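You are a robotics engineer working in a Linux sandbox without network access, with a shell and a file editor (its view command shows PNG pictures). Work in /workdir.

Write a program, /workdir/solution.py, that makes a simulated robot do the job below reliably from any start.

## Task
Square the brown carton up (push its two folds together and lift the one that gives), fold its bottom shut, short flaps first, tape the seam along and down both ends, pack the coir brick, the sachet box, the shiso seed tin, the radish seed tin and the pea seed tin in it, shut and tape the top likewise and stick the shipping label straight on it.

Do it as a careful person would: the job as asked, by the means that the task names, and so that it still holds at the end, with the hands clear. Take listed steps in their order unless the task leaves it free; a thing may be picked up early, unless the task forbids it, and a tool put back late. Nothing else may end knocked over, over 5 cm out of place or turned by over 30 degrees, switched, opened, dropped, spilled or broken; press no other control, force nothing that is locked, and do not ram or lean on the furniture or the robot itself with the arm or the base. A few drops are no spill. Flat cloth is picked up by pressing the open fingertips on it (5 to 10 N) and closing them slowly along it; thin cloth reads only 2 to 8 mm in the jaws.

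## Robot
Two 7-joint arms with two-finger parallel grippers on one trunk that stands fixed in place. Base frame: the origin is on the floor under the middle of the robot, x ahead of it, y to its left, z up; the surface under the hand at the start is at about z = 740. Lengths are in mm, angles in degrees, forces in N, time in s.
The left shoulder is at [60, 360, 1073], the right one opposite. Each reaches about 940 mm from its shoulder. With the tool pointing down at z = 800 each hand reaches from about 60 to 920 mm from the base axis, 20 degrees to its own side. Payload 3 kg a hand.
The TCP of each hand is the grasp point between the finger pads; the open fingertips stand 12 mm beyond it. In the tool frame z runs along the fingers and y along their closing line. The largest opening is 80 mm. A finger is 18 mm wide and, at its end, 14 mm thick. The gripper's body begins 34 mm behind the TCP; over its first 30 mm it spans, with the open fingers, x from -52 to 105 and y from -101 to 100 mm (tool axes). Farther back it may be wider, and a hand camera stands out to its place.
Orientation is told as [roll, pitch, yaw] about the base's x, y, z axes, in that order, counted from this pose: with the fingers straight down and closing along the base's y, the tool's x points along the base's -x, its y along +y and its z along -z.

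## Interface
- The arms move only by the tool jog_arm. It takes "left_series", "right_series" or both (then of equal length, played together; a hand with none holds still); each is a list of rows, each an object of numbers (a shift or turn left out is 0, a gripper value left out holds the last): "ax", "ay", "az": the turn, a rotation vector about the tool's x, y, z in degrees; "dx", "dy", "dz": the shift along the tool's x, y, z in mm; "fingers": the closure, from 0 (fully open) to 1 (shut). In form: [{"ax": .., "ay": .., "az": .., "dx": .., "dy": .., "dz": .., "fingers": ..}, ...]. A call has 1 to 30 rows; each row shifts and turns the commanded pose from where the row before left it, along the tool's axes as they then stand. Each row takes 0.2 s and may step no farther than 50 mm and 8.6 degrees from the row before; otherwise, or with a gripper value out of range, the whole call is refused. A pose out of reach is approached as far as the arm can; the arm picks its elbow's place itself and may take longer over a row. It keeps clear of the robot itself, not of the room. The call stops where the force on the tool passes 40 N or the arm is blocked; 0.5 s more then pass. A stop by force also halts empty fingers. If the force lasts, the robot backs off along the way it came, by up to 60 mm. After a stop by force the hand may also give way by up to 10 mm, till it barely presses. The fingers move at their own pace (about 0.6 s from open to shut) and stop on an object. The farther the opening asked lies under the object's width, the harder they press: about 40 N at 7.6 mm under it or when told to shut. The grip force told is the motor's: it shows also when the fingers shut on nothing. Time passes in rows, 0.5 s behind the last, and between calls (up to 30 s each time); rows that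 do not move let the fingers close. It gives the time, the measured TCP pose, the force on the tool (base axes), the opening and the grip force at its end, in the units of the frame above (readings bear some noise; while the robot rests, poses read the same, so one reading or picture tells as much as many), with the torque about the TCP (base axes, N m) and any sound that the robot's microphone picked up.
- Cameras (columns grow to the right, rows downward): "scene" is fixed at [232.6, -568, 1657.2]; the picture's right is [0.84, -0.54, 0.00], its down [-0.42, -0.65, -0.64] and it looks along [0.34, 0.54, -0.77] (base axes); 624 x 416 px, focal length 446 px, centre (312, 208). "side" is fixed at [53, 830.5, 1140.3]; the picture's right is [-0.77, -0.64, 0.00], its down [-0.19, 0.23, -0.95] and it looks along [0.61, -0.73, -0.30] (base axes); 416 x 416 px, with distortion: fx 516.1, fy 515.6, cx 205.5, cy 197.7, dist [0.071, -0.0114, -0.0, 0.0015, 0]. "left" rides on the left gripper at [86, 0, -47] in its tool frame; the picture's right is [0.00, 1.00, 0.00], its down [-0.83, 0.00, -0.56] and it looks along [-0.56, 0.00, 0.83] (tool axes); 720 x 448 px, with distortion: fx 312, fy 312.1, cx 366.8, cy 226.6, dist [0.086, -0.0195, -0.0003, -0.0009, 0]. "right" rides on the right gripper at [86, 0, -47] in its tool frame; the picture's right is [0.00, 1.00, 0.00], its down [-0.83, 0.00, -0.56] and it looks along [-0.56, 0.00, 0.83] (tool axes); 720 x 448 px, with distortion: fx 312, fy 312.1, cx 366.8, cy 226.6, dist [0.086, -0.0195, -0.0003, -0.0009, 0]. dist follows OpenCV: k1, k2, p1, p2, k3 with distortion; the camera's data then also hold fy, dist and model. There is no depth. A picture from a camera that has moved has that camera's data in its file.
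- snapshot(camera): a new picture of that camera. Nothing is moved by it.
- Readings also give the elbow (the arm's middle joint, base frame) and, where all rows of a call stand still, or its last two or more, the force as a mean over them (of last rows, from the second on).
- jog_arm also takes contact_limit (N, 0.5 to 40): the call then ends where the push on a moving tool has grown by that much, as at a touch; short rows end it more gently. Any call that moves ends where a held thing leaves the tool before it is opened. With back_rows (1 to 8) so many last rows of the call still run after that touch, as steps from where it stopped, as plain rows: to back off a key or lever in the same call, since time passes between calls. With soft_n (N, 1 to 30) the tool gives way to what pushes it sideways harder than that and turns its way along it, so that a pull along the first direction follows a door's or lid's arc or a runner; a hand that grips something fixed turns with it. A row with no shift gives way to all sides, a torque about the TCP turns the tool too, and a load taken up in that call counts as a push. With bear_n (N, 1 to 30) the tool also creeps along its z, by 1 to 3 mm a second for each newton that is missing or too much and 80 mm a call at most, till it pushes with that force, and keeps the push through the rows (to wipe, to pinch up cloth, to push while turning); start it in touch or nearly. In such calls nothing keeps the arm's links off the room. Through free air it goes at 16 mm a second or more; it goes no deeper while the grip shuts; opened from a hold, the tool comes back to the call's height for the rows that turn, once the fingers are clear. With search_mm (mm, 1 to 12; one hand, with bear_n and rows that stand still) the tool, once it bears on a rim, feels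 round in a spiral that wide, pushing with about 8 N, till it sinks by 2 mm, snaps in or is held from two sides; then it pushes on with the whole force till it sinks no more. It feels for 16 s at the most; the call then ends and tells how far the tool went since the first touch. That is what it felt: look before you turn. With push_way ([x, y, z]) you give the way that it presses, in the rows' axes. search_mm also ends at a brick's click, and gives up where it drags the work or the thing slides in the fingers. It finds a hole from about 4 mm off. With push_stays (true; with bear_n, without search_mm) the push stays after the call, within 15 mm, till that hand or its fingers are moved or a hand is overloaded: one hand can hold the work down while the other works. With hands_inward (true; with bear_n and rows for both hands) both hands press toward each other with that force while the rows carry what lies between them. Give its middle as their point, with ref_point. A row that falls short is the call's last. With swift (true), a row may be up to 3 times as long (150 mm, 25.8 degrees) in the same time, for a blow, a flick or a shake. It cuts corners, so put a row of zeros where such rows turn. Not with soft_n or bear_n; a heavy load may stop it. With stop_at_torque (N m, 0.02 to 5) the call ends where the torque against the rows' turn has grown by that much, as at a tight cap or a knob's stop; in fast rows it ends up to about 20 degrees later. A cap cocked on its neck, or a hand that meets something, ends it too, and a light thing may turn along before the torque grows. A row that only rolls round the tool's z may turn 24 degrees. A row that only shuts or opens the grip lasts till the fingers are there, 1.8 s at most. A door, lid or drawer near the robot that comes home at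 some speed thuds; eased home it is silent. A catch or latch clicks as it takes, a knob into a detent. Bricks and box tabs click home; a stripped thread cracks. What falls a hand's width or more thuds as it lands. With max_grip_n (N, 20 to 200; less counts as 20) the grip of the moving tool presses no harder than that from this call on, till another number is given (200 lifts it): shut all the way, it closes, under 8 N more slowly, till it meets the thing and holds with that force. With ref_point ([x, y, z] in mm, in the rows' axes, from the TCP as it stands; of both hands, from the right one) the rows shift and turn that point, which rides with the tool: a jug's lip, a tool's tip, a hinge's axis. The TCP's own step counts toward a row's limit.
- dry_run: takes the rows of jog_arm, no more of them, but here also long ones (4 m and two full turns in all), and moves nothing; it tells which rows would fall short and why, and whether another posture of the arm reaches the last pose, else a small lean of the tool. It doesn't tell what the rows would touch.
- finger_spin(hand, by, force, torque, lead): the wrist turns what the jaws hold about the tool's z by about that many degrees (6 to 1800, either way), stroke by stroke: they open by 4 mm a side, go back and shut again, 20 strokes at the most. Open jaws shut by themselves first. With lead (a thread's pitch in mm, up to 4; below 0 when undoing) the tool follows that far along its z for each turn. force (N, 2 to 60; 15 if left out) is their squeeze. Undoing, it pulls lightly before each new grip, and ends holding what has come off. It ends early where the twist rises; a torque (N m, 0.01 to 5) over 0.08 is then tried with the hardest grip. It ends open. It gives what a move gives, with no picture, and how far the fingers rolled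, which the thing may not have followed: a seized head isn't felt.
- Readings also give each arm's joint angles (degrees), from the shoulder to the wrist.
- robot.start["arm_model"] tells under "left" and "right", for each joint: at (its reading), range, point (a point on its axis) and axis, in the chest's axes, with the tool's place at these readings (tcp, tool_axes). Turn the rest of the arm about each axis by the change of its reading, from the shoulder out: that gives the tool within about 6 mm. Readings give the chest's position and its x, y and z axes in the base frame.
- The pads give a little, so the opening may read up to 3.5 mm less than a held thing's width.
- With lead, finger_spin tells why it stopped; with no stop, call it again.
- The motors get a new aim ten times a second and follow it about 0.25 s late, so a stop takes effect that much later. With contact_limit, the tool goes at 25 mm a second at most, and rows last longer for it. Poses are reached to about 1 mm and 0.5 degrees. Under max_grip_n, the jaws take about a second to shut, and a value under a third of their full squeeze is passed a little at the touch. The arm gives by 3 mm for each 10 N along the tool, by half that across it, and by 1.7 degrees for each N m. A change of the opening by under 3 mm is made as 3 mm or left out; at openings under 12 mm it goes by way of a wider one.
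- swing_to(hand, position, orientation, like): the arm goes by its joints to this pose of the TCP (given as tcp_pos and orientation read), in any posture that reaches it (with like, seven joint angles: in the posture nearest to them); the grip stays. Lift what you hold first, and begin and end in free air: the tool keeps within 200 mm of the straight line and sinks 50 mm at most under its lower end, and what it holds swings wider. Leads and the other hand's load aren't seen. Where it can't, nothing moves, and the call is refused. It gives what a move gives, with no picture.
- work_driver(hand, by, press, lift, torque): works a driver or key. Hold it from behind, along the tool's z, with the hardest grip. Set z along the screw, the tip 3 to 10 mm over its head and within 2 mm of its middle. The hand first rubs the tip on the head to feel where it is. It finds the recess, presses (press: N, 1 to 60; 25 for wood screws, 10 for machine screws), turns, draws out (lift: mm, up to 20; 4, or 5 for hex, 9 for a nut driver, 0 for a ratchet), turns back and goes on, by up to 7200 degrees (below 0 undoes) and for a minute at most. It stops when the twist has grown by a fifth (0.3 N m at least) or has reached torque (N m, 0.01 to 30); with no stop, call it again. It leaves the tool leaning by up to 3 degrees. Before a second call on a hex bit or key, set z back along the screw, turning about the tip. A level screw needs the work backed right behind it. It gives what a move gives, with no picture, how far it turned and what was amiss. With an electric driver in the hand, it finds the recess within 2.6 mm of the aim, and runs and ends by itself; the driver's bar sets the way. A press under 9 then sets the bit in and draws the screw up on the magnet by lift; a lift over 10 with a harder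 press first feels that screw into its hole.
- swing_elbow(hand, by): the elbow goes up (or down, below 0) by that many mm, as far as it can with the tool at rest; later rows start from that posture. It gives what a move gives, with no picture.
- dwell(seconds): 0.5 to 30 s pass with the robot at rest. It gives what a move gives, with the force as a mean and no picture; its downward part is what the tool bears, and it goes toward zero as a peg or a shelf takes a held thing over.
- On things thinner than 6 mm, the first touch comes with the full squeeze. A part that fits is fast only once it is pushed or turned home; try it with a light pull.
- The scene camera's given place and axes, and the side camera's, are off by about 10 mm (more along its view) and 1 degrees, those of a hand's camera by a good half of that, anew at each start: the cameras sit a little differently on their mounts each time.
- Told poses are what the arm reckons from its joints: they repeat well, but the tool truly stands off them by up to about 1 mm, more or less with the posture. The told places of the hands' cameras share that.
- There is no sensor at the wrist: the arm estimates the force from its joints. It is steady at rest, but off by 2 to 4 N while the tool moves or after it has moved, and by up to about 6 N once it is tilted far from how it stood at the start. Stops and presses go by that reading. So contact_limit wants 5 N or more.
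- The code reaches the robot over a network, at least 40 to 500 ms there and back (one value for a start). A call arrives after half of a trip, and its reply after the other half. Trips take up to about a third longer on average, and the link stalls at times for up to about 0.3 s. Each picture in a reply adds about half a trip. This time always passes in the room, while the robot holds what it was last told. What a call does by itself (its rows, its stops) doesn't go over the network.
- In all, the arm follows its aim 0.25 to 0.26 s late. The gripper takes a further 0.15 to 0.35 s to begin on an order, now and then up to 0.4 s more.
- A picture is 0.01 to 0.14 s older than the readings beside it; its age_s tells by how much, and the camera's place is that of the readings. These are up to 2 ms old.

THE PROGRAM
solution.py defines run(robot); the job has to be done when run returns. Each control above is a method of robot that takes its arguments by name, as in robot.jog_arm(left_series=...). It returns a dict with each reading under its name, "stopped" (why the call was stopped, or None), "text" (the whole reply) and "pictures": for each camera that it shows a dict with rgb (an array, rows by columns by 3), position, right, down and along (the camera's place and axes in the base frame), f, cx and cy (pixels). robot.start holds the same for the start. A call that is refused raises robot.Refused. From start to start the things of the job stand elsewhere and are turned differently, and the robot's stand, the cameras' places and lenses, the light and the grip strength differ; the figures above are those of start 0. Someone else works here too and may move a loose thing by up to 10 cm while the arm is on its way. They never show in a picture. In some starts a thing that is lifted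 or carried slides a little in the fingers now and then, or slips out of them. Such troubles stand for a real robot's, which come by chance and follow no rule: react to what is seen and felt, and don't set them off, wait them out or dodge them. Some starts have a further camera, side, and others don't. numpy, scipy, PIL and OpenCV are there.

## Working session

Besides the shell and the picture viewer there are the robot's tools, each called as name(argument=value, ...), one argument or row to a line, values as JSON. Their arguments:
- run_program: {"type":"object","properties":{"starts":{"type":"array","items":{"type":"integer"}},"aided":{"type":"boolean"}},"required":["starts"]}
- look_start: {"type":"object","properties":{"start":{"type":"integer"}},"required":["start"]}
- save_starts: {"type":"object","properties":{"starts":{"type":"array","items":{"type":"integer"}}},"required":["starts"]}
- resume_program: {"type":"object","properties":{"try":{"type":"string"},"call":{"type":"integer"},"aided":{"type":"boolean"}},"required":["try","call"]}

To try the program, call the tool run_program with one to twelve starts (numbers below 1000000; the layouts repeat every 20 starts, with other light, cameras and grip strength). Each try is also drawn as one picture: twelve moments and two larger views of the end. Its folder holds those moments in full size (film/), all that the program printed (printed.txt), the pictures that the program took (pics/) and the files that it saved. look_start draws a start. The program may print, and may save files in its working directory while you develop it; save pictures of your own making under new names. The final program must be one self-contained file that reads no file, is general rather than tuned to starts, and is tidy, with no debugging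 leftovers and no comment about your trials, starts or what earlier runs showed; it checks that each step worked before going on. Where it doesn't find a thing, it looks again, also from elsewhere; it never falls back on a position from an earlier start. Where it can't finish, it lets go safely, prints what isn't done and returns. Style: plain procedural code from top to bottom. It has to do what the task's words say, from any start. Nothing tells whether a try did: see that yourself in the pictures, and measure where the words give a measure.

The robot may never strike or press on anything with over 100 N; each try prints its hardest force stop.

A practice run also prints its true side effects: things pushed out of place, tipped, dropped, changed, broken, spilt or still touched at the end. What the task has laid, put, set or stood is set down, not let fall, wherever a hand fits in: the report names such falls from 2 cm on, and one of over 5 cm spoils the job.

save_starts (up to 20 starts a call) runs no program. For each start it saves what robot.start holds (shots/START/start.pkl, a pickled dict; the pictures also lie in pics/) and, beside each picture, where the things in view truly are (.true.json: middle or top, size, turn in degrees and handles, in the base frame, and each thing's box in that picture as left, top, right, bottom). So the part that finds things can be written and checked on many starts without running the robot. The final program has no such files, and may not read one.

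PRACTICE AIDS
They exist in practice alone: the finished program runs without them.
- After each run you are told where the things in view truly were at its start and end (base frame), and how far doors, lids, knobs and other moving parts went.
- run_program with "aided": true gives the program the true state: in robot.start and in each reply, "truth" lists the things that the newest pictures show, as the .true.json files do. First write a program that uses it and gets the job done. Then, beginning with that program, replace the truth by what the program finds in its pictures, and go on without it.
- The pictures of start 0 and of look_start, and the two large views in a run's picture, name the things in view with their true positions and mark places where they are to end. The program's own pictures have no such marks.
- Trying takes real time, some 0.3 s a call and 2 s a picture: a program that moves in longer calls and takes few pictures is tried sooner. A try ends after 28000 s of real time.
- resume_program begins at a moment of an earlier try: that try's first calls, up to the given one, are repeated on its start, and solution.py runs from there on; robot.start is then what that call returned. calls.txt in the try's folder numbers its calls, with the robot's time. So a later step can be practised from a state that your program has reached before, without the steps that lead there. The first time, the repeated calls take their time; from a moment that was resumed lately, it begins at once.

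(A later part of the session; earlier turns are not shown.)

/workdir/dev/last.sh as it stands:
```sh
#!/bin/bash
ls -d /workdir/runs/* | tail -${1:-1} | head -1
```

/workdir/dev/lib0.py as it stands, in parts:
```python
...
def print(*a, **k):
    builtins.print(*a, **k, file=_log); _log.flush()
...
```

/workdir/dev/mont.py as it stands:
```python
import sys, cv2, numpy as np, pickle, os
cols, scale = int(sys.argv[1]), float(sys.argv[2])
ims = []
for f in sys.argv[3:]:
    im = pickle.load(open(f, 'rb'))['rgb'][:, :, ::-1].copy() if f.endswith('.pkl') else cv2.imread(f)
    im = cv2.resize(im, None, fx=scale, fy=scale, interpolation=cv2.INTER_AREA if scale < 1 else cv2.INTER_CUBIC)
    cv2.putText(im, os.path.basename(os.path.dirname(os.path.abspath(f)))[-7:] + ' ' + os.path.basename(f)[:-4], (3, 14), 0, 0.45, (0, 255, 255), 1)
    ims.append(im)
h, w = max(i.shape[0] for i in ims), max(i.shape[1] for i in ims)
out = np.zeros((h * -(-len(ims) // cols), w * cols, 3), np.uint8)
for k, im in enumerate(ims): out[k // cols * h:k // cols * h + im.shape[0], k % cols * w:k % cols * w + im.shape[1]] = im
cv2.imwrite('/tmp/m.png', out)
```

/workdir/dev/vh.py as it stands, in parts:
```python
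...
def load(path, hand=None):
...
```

```bash
cd /workdir; cut -c1-200 $(dev/last.sh)/log.txt
```

```text
#331 carton bottom up [536.4  -3.4  40.1   1.8  90.6  89.8  84.4  84.8] true [489.0, 56.0, 866.0] -140.0/90 baB=90 frB=90 leB=90 riB=90
#338 near FL [0.5 0.1 1. ] FR [-0.1 -1.1 -0.2] dL [-0.  -0.1  0.4] dR [ 0.4 -0.3 -0.7] [489.0, 56.0, 866.0] -140.0 False
#340 grip FL [3.7 2.4 0.7] FR [-4.1 -3.6 -1.9] dL [1.4 1.1 0.3] dR [-0.6 -0.7 -0.7] [484.0, 58.0, 866.0] -138.0 False
#341 way FL [2.4 3.7 1.4] FR [-3.5 -5.5 -0.4] dL [-0.1  1.6  0.1] dR [-0.3 -1.5 -1.4] [453.0, 42.0, 866.0] -117.0 False
#342 way FL [1.3 3.9 1.2] FR [-1.9 -7.  -0.1] dL [0.5 1.7 0.5] dR [ 0.2 -1.5 -1.4] [424.0, 12.0, 866.0] -96.0 False
#343 way FL [-0.8  4.6  0.6] FR [ 0.  -4.9 -0.7] dL [-0.5  1.1  0.1] dR [ 0.8 -1.7 -1.1] [405.0, -34.0, 866.0] -76.0 False
#344 way FL [-2.1  4.6  0.3] FR [ 1.4 -5.9 -0.2] dL [-1.   0.4 -0.1] dR [ 1.2 -1.8 -1.3] [401.0, -98.0, 866.0] -54.0 False
#345 way FL [-3.2  3.6  0.6] FR [ 2.  -6.3  0. ] dL [-1.2  0.3  0.2] dR [ 1.2 -1.7 -1.6] [406.0, -114.0, 866.0] -49.0 False
#346 off FL [ 0.5 -1.4  0.6] FR [-0.3 -1.5 -0.3] dL [-0.6 -0.5  0.5] dR [ 0.4  0.7 -0.4] [406.0, -114.0, 866.0] -49.0 False
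#347 up FL [ 0.2 -0.7  0.6] FR [-0.3 -1.7 -1. ] dL [-0.3 -1.3  0.6] dR [ 0.1  0.6 -0.4] [406.0, -114.0, 866.0] -49.0 False
#354 carton bottom up [466.1 -64.  -48.8   1.   99.4  89.8  84.5  83.2] true [406.0, -114.0, 866.0] -49.0/90 baB=90 frB=90 leB=90 riB=90
#364 near FL [-0.2 -1.3  0.7] FR [ 1.4 -1.5 -0.3] dL [-0.3 -0.3  0.2] dR [-0.8  0.2  0.9] [406.0, -114.0, 866.0] -49.0 False
#366 grip FL [3.9 2.9 0.4] FR [-2.1 -4.5 -0.4] dL [1.7 0.5 0.6] dR [-1.6 -0.4  0.6] [407.0, -113.0, 866.0] -49.0 False
#367 way FL [ 2.6  2.8 -0.2] FR [-5.3 -4.9  0. ] dL [0.9 1.  0.7] dR [-1.9 -0.3  0. ] [478.0, -49.0, 866.0] -50.0 False
#368 off FL [-0.7  1.2  1.2] FR [ 0.7 -0.7 -0.2] dL [-0.  -0.7 -0.2] dR [-0.8  0.   1.2] [478.0, -49.0, 866.0] -50.0 False
#369 up FL [ 0.1 -0.6  0.1] FR [ 0.2 -1.9 -1.6] dL [ 0.4  0.3 -0.6] dR [-1.2 -0.5  0.8] [478.0, -49.0, 866.0] -50.0 False
#376 carton bottom up [538.3  -0.7 -50.1   0.9 105.9  91.1  84.   83.8] true [478.0, -49.0, 866.0] -50.0/90 baB=90 frB=90 leB=90 riB=90
#381 near FL [ 0.7 -0.3  1.1] FR [-0.2 -2.2  0.3] dL [-0.8  0.1 -0.5] dR [-0.9  0.6  0.9] [478.0, -49.0, 866.0] -50.0 False
#383 grip FL [3.3 2.4 1.2] FR [-3.4 -4.8 -0.2] dL [ 1.   1.3 -0.2] dR [-1.6 -0.1  0.5] [479.0, -49.0, 866.0] -50.0 False
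#384 way FL [4.  3.2 0. ] FR [-1.9 -4.4 -0.2] dL [ 1.3  0.8 -0.9] dR [-2.1  0.2  0.8] [478.0, -49.0, 866.0] -50.0 False
#385 off FL [ 1.2 -0.6 -0.1] FR [ 1.6 -2.1 -0.3] dL [-0.2  0.3 -0.7] dR [-1.1  0.3  0.9] [478.0, -49.0, 866.0] -50.0 False
#386 up FL [1.  1.  0.4] FR [-1.1 -1.7 -1.5] dL [-0.1  0.9 -0.8] dR [-0.8  0.2  0.6] [478.0, -49.0, 866.0] -50.0 False
#393 carton bottom up [539.1  -1.4 -50.2   1.  107.  100.7  83.7  83.2] true [478.0, -49.0, 866.0] -50.0/90 baB=90 frB=90 leB=90 riB=90
#399 near FL [ 0.5 -0.2  0. ] FR [ 0.1 -0.6  0. ] dL [-0.4  0.1 -0.3] dR [-1.6  1.4  0.9] [478.0, -49.0, 866.0] -50.0 False
#401 grip FL [7.7 5.1 0.3] FR [-7.3 -6.2  0.2] dL [2.9 3.5 0.4] dR [-2.9 -0.4  0. ] [479.0, -48.0, 866.0] -50.0 False
#402 way FL [8.2 5.1 1. ] FR [-7.1 -8.4 -0.9] dL [2.8 2.4 0.5] dR [-3.5 -0.9  0.7] [478.0, -49.0, 866.0] -50.0 False
#403 off FL [-0.2 -0.5  0.2] FR [ 1.2 -2.  -0.8] dL [-0.2 -0.2 -0.4] dR [-1.8  0.5  0.8] [478.0, -49.0, 866.0] -50.0 False
#404 up FL [-0.4 -0.5  0.1] FR [-0.5 -1.7 -1.2] dL [-0.3  0.6 -0.1] dR [-1.3  0.3  0.8] [478.0, -49.0, 866.0] -50.0 False
#411 carton bottom up [538.6  -1.5 -50.3   1.  104.  107.2  84.3  83.3] true [478.0, -49.0, 866.0] -50.0/90 baB=90 frB=90 leB=90 riB=90
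#419 near FL [0.6 0.1 0.4] FR [-0.2 -1.3 -0.3] dL [0.9 0.4 0.6] dR [-2.5 -0.3  0.2] [478.0, -49.0, 866.0] -50.0 False
#421 grip FL [4.6 4.2 0.9] FR [-4.3 -6.3 -0.3] dL [2.5 2.6 1.1] dR [-3.  -1.6  0.3] [478.0, -49.0, 866.0] -50.0 False
#422 way FL [5.3 5.4 1.1] FR [-4.2 -7.4  0.7] dL [2.7 3.3 0.6] dR [-2.5 -2.2 -0.3] [497.0, -65.0, 866.0] -30.0 False
#423 way FL [ 3.2  9.1 -0.4] FR [-2.8 -9.1 -1. ] dL [2.  3.5 0.3] dR [-1.  -3.6  0.6] [519.0, -76.0, 866.0] -10.0 False
#424 way FL [-0.9 10.3  0.6] FR [  0.6 -10.5  -0.8] dL [ 1.5  4.  -0.2] dR [ 0.1 -4.2 -0.2] [544.0, -79.0, 866.0] 10.0 False
#425 way FL [-5.1  9.9 -0.1] FR [  4.2 -10.4  -0.1] dL [ 0.4  3.2 -0.1] dR [ 1.9 -4.9  0.4] [570.0, -75.0, 866.0] 30.0 False
#426 way FL [-6.5  9.8  1. ] FR [  7.8 -10.6  -0.3] dL [-0.6  3.1  0.1] dR [ 2.7 -4.4  1. ] [582.0, -68.0, 866.0] 40.0 False
#427 off FL [ 1.1 -2.6  0.9] FR [-0.7  0.7 -0.3] dL [2.  0.  1.1] dR [-0.4 -1.   1. ] [581.0, -67.0, 866.0] 40.0 False
#428 up FL [ 0.9 -1.2 -0.1] FR [-0.8 -0.6 -0.9] dL [ 2.  -0.2  0.9] dR [-0.3 -1.3  0.7] [581.0, -67.0, 866.0] 40.0 False
#435 carton bottom up [533.5  -7.3  40.3   1.7 112.5 125.6  85.2  85.1] true [581.0, -67.0, 866.0] 40.0/90 baB=90 frB=90 leB=90 riB=90
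#442 near FL [-0.1  0.9 -0.2] FR [-0.7 -2.  -0.1] dL [0.3 0.9 0.4] dR [-0.8 -0.4  0.8] [581.0, -67.0, 866.0] 40.0 False
#444 grip FL [5.4 5.  0.6] FR [-6.1 -5.4 -0.3] dL [2.1 3.2 0.7] dR [-2.2 -1.6  0.1] [582.0, -64.0, 866.0] 42.0 False
#445 way FL [4.7 6.8 0.4] FR [-3.5 -6.3 -0.8] dL [2.1 3.8 0.2] dR [-1.8 -1.5  0.7] [597.0, -39.0, 866.0] 63.0 False
#446 way FL [1.7 6.6 0.4] FR [-1.  -8.4  0.1] dL [ 1.2  4.  -0.6] dR [-1.  -2.9  0.2] [600.0, -13.0, 866.0] 84.0 False
#447 way FL [-0.8  6.3  0.3] FR [ 1.7 -8.6 -0.7] dL [ 0.4  3.9 -0.1] dR [ 0.1 -3.9  0.5] [596.0, 11.0, 866.0] 105.0 False
#448 way FL [-4.4  7.7  1.3] FR [  4.6 -10.   -0.4] dL [-0.9  3.4 -0.9] dR [ 1.4 -4.   0.7] [586.0, 30.0, 866.0] 126.0 False
#449 way FL [-4.5  5.7  1. ] FR [ 4.  -8.6 -0.5] dL [-1.4  3.3 -0.8] dR [ 1.9 -4.   0.9] [583.0, 34.0, 866.0] 131.0 False
#450 off FL [ 0.8 -0.5 -1. ] FR [-1.3 -0.6 -0.3] dL [-0.   1.6  0. ] dR [-0.9 -0.6  0.7] [583.0, 35.0, 866.0] 131.0 False
#451 up FL [ 0.  -1.2  0.5] FR [-0.9 -1.9 -1.3] dL [-0.6  1.1 -0.7] dR [-1.2 -0.7  1.2] [583.0, 35.0, 866.0] 131.0 False
#458 carton bottom up [524.6 -14.8 -48.8   0.9 106.5 124.9  84.2  83.9] true [583.0, 35.0, 866.0] 131.0/90 baB=90 frB=90 leB=90 riB=90
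#458 END t=812 cpu 6
```

```bash
cd /workdir; ls runs | tail -52 | tr '\n' ' '; grep -n -i "left the tool" runs/*/log.txt | cut -c1-260 | head; grep -n -B12 -A12 "left the tool" runs/095_start30/log.txt | cut -c1-200 | head -60
```

```text
083_start16 084_start16 085_start16 086_start16 087_start16 088_start16 089_start10 089_start2 089_start5 090_start10 090_start2 090_start5 091_start5 092_start5 093_start5 094_start22 094_start27 094_start30 094_start33 094_start34 094_start39 095_start22 095_start27 095_start30 095_start33 095_start34 096_start100 096_start101 096_start102 096_start103 096_start104 096_start105 096_start106 096_start107 096_start108 096_start109 097_start110 097_start111 097_start112 097_start113 097_start114 097_start115 097_start116 097_start117 097_start118 097_start119 098_start30 099_start30 100_start30 101_start22 101_start33 102_start22 runs/095_start30/log.txt:254:   #516 t=848 ['heard: thud', 'stopped in row 13 (left hand): the held thing left the tool; the commanded pose is now the measured one']
runs/095_start30/log.txt:263:<run_path>.Trouble: stopped in row 13 (left hand): the held thing left the tool; the commanded pose is now the measured one
runs/095_start30/log.txt:265:TROUBLE stopped in row 13 (left hand): the held thing left the tool; the commanded pose is now the measured one
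242-ready left direct 35/sh
243-sachet box width 46.5 31.7 [ 0.3 -0.7 -1.2]
244-[-25.9  25.7 932. ] [-0.4  0.6  1. ]
245-touch False [ 0.2 -1.1  1.3]
246-[-26.7  34.1 783. ] [-0.2  0.2  3.3]
247-let go (array([-26.7,  34.1, 762. ]), 7, 129.0)
248- #506 t=830 c=[539.0, 69.0, 792.0] yaw 129.0 tilt 90 [90.3] baT=-66 frB=90 frT=-67 leB=90 leT=-72 riT=-72 | FL[0.1 0.4 1. ] FR[0.4 1.8 0.2]
249-packed coir brick [ 28.   26.3 763. ] 5 129.0
250-packed sachet box [-26.7  34.1 762. ] 7 129.0
251-ready left direct 35/q4
252-shiso seed tin width 52.1 31.5 [ 0.2 -1.2 -1.1]
253-   MOVED #516 shiso seed tin [691.0, 553.0, 766.0] 92.0 -> [631.0, 451.0, 773.0] 74.0 L [673.4, 398.1, 938.3] R [581.6, -112.6, 1074.5]
254:   #516 t=848 ['heard: thud', 'stopped in row 13 (left hand): the held thing left the tool; the commanded pose is now the measured one']
255-    ~~~~^^^^^^^^^^^
256-  File "solution.py", line 786, in pack
257-    go('left', *way, mm=25); shot('left', 'held%03d' % NCALL[0]); t = seen(name); trace(t and box[1].T @ (V(*t['centre']) - box[0]), force('left'))
258-    ~~^^^^^^^^^^^^^^^^^^^^^
259-  File "solution.py", line 162, in go
260-    return move({hand: poses}, **options)
261-  File "solution.py", line 155, in move
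262-    raise Trouble(reply['stopped'] or 'a hand fell short of its aim')
263:<run_path>.Trouble: stopped in row 13 (left hand): the held thing left the tool; the commanded pose is now the measured one
264-
265:TROUBLE stopped in row 13 (left hand): the held thing left the tool; the commanded pose is now the measured one
266- qL [ -1.  18.   0. 118. -31.  39. -78.] qR [ 43.   2. -22. 118.  24.  55. -82.]
267- #516 t=848 c=[539.0, 69.0, 792.0] yaw 129.0 tilt 90 [90.3] baT=-66 frT=-67 leT=-72 riT=-72 | FL[-0.7  3.7 -1. ] FR[0.7 2.5 0.7]
268-left [673.4 398.1 938.3] [5.2, 20.0, -99.4]
269-right [ 581.6 -112.6 1074.5] [0.0, -19.7, 89.8]
```

```bash
cd /workdir; for d in runs/09[45]_* runs/08[3-9]_* runs/09[0-3]_*; do echo $d $(grep -c "^let go\|^packed" $d/log.txt 2>/dev/null) $(tail -1 $d/calls.txt | cut -c1-40) $(grep -c MOVED $d/log.txt); done; grep -h MOVED runs/09[45]_*/log.txt | cut -c1-170 | head -30; grep -v "^ready\|swung" runs/095_start30/log.txt | sed -n '/shiso seed tin width/,$p' | tail -5 | cut -c1-200; ls runs/095_start30/pics | tail -3
```

```text
runs/094_start22 0 56 74.7 s snapshot 0
runs/094_start27 1 178 287.1 s snapshot 0
runs/094_start30 1 107 169.2 s snapshot 0
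runs/094_start33 1 184 312.8 s snapshot 0
runs/094_start34 1 107 196.3 s snapshot 0
runs/094_start39 0 59 62.1 s snapshot 0
runs/095_start22 1 72 120.8 s snapshot 0
runs/095_start27 21 965 1628.7 s snapshot 20
runs/095_start30 6 520 849.0 s snapshot 1
runs/095_start33 1 92 149.5 s snapshot 1
runs/095_start34 21 915 1745.5 s snapshot 16
runs/083_start16 0 875 1453.5 s snapshot 0
runs/084_start16 0 925 1504.3 s snapshot 0
runs/085_start16 0 878 1456.0 s snapshot 0
runs/086_start16 0 918 1533.1 s jog_arm 0
runs/087_start16 0 922 1518.8 s snapshot 0
runs/088_start16 0 962 1579.3 s jog_arm 0
runs/089_start10 0 26 26.3 s snapshot 0
runs/089_start2 0 42 43.1 s snapshot 0
runs/089_start5 0 48 67.1 s snapshot 0
runs/090_start10 1 74 105.9 s snapshot 0
runs/090_start2 0 57 66.9 s snapshot 0
runs/090_start5 1 71 98.3 s snapshot 0
runs/091_start5 6 604 977.2 s snapshot 1
runs/092_start5 20 669 1069.2 s snapshot 13
runs/093_start5 20 918 1476.0 s snapshot 21
   MOVED #744 coir brick [446.0, 47.0, 763.0] 131.0 -> [442.0, 18.0, 763.0] 176.0 L [493.5, 128.9, 829.4] R [478.3, -49.6, 828.6]
   MOVED #744 sachet box [478.0, 0.0, 761.0] 132.0 -> [498.0, 7.0, 761.0] 177.0 L [493.5, 128.9, 829.4] R [478.3, -49.6, 828.6]
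   MOVED #744 shiso seed tin [534.0, 56.0, 766.0] 9.0 -> [499.0, 86.0, 766.0] 53.0 L [493.5, 128.9, 829.4] R [478.3, -49.6, 828.6]
   MOVED #744 pea seed tin [494.0, 49.0, 803.0] 86.0 -> [475.0, 53.0, 803.0] 130.0 L [493.5, 128.9, 829.4] R [478.3, -49.6, 828.6]
   MOVED #745 coir brick [442.0, 18.0, 763.0] 176.0 -> [469.0, -12.0, 763.0] -140.0 L [430.7, 105.1, 828.8] R [546.1, -32.0, 828.8]
   MOVED #745 sachet box [498.0, 7.0, 761.0] 177.0 -> [518.0, 19.0, 761.0] -139.0 L [430.7, 105.1, 828.8] R [546.1, -32.0, 828.8]
   MOVED #745 shiso seed tin [499.0, 86.0, 766.0] 53.0 -> [463.0, 76.0, 766.0] 97.0 L [430.7, 105.1, 828.8] R [546.1, -32.0, 828.8]
   MOVED #745 pea seed tin [475.0, 53.0, 803.0] 130.0 -> [468.0, 36.0, 803.0] 174.0 L [430.7, 105.1, 828.8] R [546.1, -32.0, 828.8]
   MOVED #765 coir brick [467.0, -10.0, 763.0] -141.0 -> [559.0, 58.0, 763.0] -55.0 L [407.5, 132.6, 828.7] R [567.1, -59.4, 829.2]
   MOVED #765 sachet box [516.0, 20.0, 761.0] -140.0 -> [532.0, 109.0, 761.0] -54.0 L [407.5, 132.6, 828.7] R [567.1, -59.4, 829.2]
   MOVED #765 shiso seed tin [463.0, 78.0, 766.0] 96.0 -> [471.0, 60.0, 766.0] -178.0 L [407.5, 132.6, 828.7] R [567.1, -59.4, 829.2]
   MOVED #765 radish seed tin [502.0, -5.0, 798.0] 164.0 -> [557.0, 93.0, 798.0] -110.0 L [407.5, 132.6, 828.7] R [567.1, -59.4, 829.2]
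   MOVED #765 pea seed tin [467.0, 38.0, 803.0] 173.0 -> [512.0, 62.0, 803.0] -101.0 L [407.5, 132.6, 828.7] R [567.1, -59.4, 829.2]
   MOVED #787 coir brick [559.0, 58.0, 763.0] -54.0 -> [523.0, 34.0, 763.0] -49.0 L [556.0, 96.0, 829.0] R [418.6, -20.1, 828.7]
   MOVED #787 sachet box [532.0, 109.0, 761.0] -54.0 -> [492.0, 83.0, 761.0] -49.0 L [556.0, 96.0, 829.0] R [418.6, -20.1, 828.7]
   MOVED #787 shiso seed tin [471.0, 60.0, 766.0] -178.0 -> [435.0, 28.0, 766.0] -173.0 L [556.0, 96.0, 829.0] R [418.6, -20.1, 828.7]
   MOVED #877 coir brick [524.0, 34.0, 763.0] -49.0 -> [509.0, 79.0, 763.0] 31.0 L [443.9, 115.3, 828.8] R [531.6, -40.0, 829.1]
   MOVED #877 sachet box [493.0, 83.0, 761.0] -49.0 -> [456.0, 56.0, 761.0] 31.0 L [443.9, 115.3, 828.8] R [531.6, -40.0, 829.1]
   MOVED #877 shiso seed tin [436.0, 28.0, 766.0] -173.0 -> [500.0, -9.0, 766.0] -93.0 L [443.9, 115.3, 828.8] R [531.6, -40.0, 829.1]
   MOVED #877 pea seed tin [477.0, 35.0, 803.0] -96.0 -> [501.0, 32.0, 803.0] -16.0 L [443.9, 115.3, 828.8] R [531.6, -40.0, 829.1]
   MOVED #516 shiso seed tin [691.0, 553.0, 766.0] 92.0 -> [631.0, 451.0, 773.0] 74.0 L [673.4, 398.1, 938.3] R [581.6, -112.6, 1074.5]
   MOVED #60 sachet box [468.0, 277.0, 761.0] 27.0 -> [490.0, 297.0, 761.0] 28.0 L [500.6, 188.0, 768.9] R [499.6, -213.9, 768.5]
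   MOVED #705 coir brick [536.0, -12.0, 763.0] 131.0 -> [566.0, -55.0, 763.0] -139.0 L [515.2, 51.3, 827.9] R [630.3, -87.0, 831.2]
   MOVED #705 sachet box [568.0, -57.0, 761.0] 131.0 -> [612.0, -23.0, 762.0] -139.0 L [515.2, 51.3, 827.9] R [630.3, -87.0, 831.2]
   MOVED #705 shiso seed tin [623.0, -4.0, 766.0] -39.0 -> [559.0, 32.0, 766.0] 51.0 L [515.2, 51.3, 827.9] R [630.3, -87.0, 831.2]
   MOVED #705 pea seed tin [582.0, -6.0, 803.0] 40.0 -> [560.0, -9.0, 803.0] 130.0 L [515.2, 51.3, 827.9] R [630.3, -87.0, 831.2]
   MOVED #723 coir brick [566.0, -55.0, 763.0] -140.0 -> [639.0, 3.0, 763.0] -55.0 L [492.6, 78.1, 828.3] R [652.3, -113.8, 830.3]
   MOVED #723 sachet box [613.0, -24.0, 762.0] -140.0 -> [612.0, 53.0, 762.0] -55.0 L [492.6, 78.1, 828.3] R [652.3, -113.8, 830.3]
   MOVED #723 shiso seed tin [561.0, 33.0, 766.0] 50.0 -> [551.0, 6.0, 766.0] 135.0 L [492.6, 78.1, 828.3] R [652.3, -113.8, 830.3]
   MOVED #723 radish seed tin [600.0, -52.0, 798.0] 120.0 -> [639.0, 37.0, 798.0] -155.0 L [492.6, 78.1, 828.3] R [652.3, -113.8, 830.3]
TROUBLE stopped in row 13 (left hand): the held thing left the tool; the commanded pose is now the measured one
 qL [ -1.  18.   0. 118. -31.  39. -78.] qR [ 43.   2. -22. 118.  24.  55. -82.]
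 #516 t=848 c=[539.0, 69.0, 792.0] yaw 129.0 tilt 90 [90.3] baT=-66 frT=-67 leT=-72 riT=-72 | FL[-0.7  3.7 -1. ] FR[0.7 2.5 0.7]
left [673.4 398.1 938.3] [5.2, 20.0, -99.4]
right [ 581.6 -112.6 1074.5] [0.0, -19.7, 89.8]
571_scene.png
572_side.json
572_side.png
```

```bash
cd /workdir; ls runs/098_start30 runs/099_start30 runs/100_start30 | head -60; cat runs/100_start30/log.txt | cut -c1-200 | tail; cat runs/099_start30/log.txt | cut -c1-200 | tail
```

```text
runs/098_start30:
calls.txt
film
film.png
log.txt
pics
printed.txt
solution.py
stop_left.pkl
stop_right.pkl
stop_scene.pkl
stop_side.pkl

runs/099_start30:
calls.txt
film
film.png
log.txt
pics
printed.txt
solution.py

runs/100_start30:
calls.txt
film
film.png
log.txt
pics
printed.txt
solution.py
[  0.   0. 150.] t=865.4 (array([ -0.7,   4.4, -17.7]), 0, 92.0) w 52.1 31.7
[ 0.  0. 25.] t=867.0 (array([ -1.3,   5.2, -16.9]), 0, 92.0) w 52.1 31.6
[ 0.  0. 25.] t=867.9 (array([ -1. ,   5. , -17.7]), 0, 92.0) w 52.1 31.2
[ 0.  0. 75.] t=868.9 (array([ -1.1,   4.6, -17.9]), 0, 92.0) w 52.1 31.9
[  0.   0. 150.] t=870.2 (array([ -0.9,   5.5, -17.7]), 0, 92.0) w 52.1 31.4
[ -5. -50. 150.] t=871.4 (array([ -1.2,   5.4, -16.9]), 0, 92.0) w 52.1 31.4
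[ -10. -100.  150.] t=872.8 (array([ -1.2,   4.9, -17.1]), 0, 92.0) w 52.1 31.9
[ -15. -150.  150.] t=874.0 (array([ -1.8,   4.7, -17.7]), 0, 92.0) w 52.1 31.8
[  0.   0. 150.] t=876.1 (array([ -1.3,   4.8, -17.3]), 0, 92.0) w 52.1 31.7
[ 0.  0. 25.] t=877.7 (array([ -1.3,   4.7, -17.5]), 0, 92.0) w 52.1 32.2
low t=853.2 (array([-1. ,  5. , -2.1]), 0, 92.0) w 52.1 32.0
over t=856.6 (array([-1.1,  3.8, -1.7]), 0, 92.0) w 52.1 32.2
back t=858.9 (array([-0.7,  5.1, -2.7]), 0, 92.0) w 52.1 31.8
low t=861.6 (array([-0.8,  5.2, -1.8]), 0, 92.0) w 52.1 32.1
over t=865.0 (array([-0.9,  4.3, -1.5]), 0, 92.0) w 52.1 31.9
back t=867.3 (array([-1.2,  5.1, -1.9]), 0, 92.0) w 52.1 31.6
low t=869.3 (array([-0.6,  4.4, -1.7]), 0, 92.0) w 52.1 32.0
over t=872.8 (array([-1.1,  4.8, -1.4]), 0, 92.0) w 52.1 32.2
back t=875.0 (array([-1.4,  6.3, -2. ]), 0, 92.0) w 52.1 32.2
low t=877.1 (array([-1.3,  4.4, -1.6]), 0, 92.0) w 52.1 31.5
```

```bash
cd /workdir; ls runs/098_start30/pics | tail -8; cat runs/098_start30/log.txt | cut -c1-200 | tail -5; python3 - <<'EOF'
import pickle, cv2, numpy as np
p = pickle.load(open('/workdir/runs/098_start30/stop_left.pkl', 'rb'))
cv2.imwrite('/tmp/m.png', cv2.resize(p['rgb'][:, :, ::-1], None, fx=2, fy=2, interpolation=cv2.INTER_CUBIC))
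print([t for t in p['truth'] if 'tin' in t['name']])
EOF
```

```text
570_left.json
570_left.png
571_right.json
571_right.png
572_scene.json
572_scene.png
573_side.json
573_side.png
TROUBLE name 'seen' is not defined
 qL [ -6.  46.  -8.  99. -27.  38. -70.] qR [ 43.   2. -22. 118.  24.  55. -82.]
 #5 t=846 c=[539.0, 69.0, 792.0] yaw 129.0 tilt 90 [89.7] baT=-66 frT=-67 leB=90 leT=-72 | FL[2.4 0.6 0.7] FR[0.5 1.9 0.7]
left [691.9 547.6 767.6] [-0.1, 21.8, -79.8]
right [ 581.7 -112.4 1074.4] [0.0, -19.7, 89.8]
[{'name': 'shiso seed tin', 'centre': [691.0, 553.0, 766.0], 'size': [54.0, 54.0, 40.0], 'yaw': 92.0, 'tilt': 0, 'foot_top_z': [746.0, 786.0]}, {'name': 'radish seed tin', 'centre': [600.0, 536.0, 766.0], 'size': [54.0, 54.0, 40.0], 'yaw': 102.0, 'tilt': 0, 'foot_top_z': [746.0, 786.0]}, {'name': 'pea seed tin', 'centre': [510.0, 520.0, 766.0], 'size': [54.0, 54.0, 40.0], 'yaw': 112.0, 'tilt': 0, 'foot_top_z': [746.0, 786.0]}]
```

View /tmp/m.png

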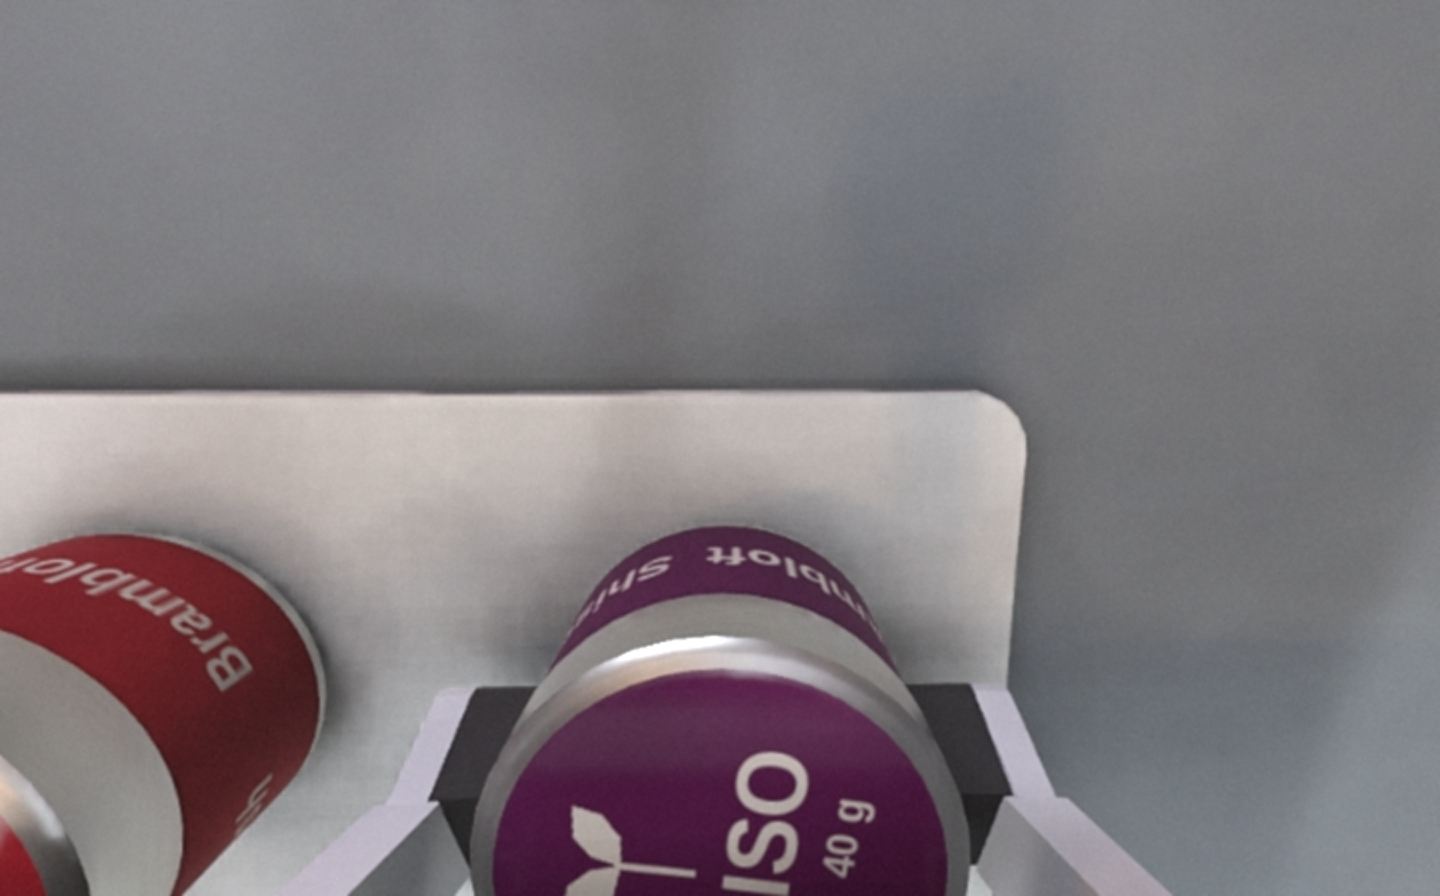

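```bash
cd /workdir; python3 dev/mont.py 2 1.1 runs/095_start30/pics/569_left.png runs/095_start30/pics/571_scene.png 2>&1 || ls runs/095_start30/pics | tail -12
```

```text
(no output)
```

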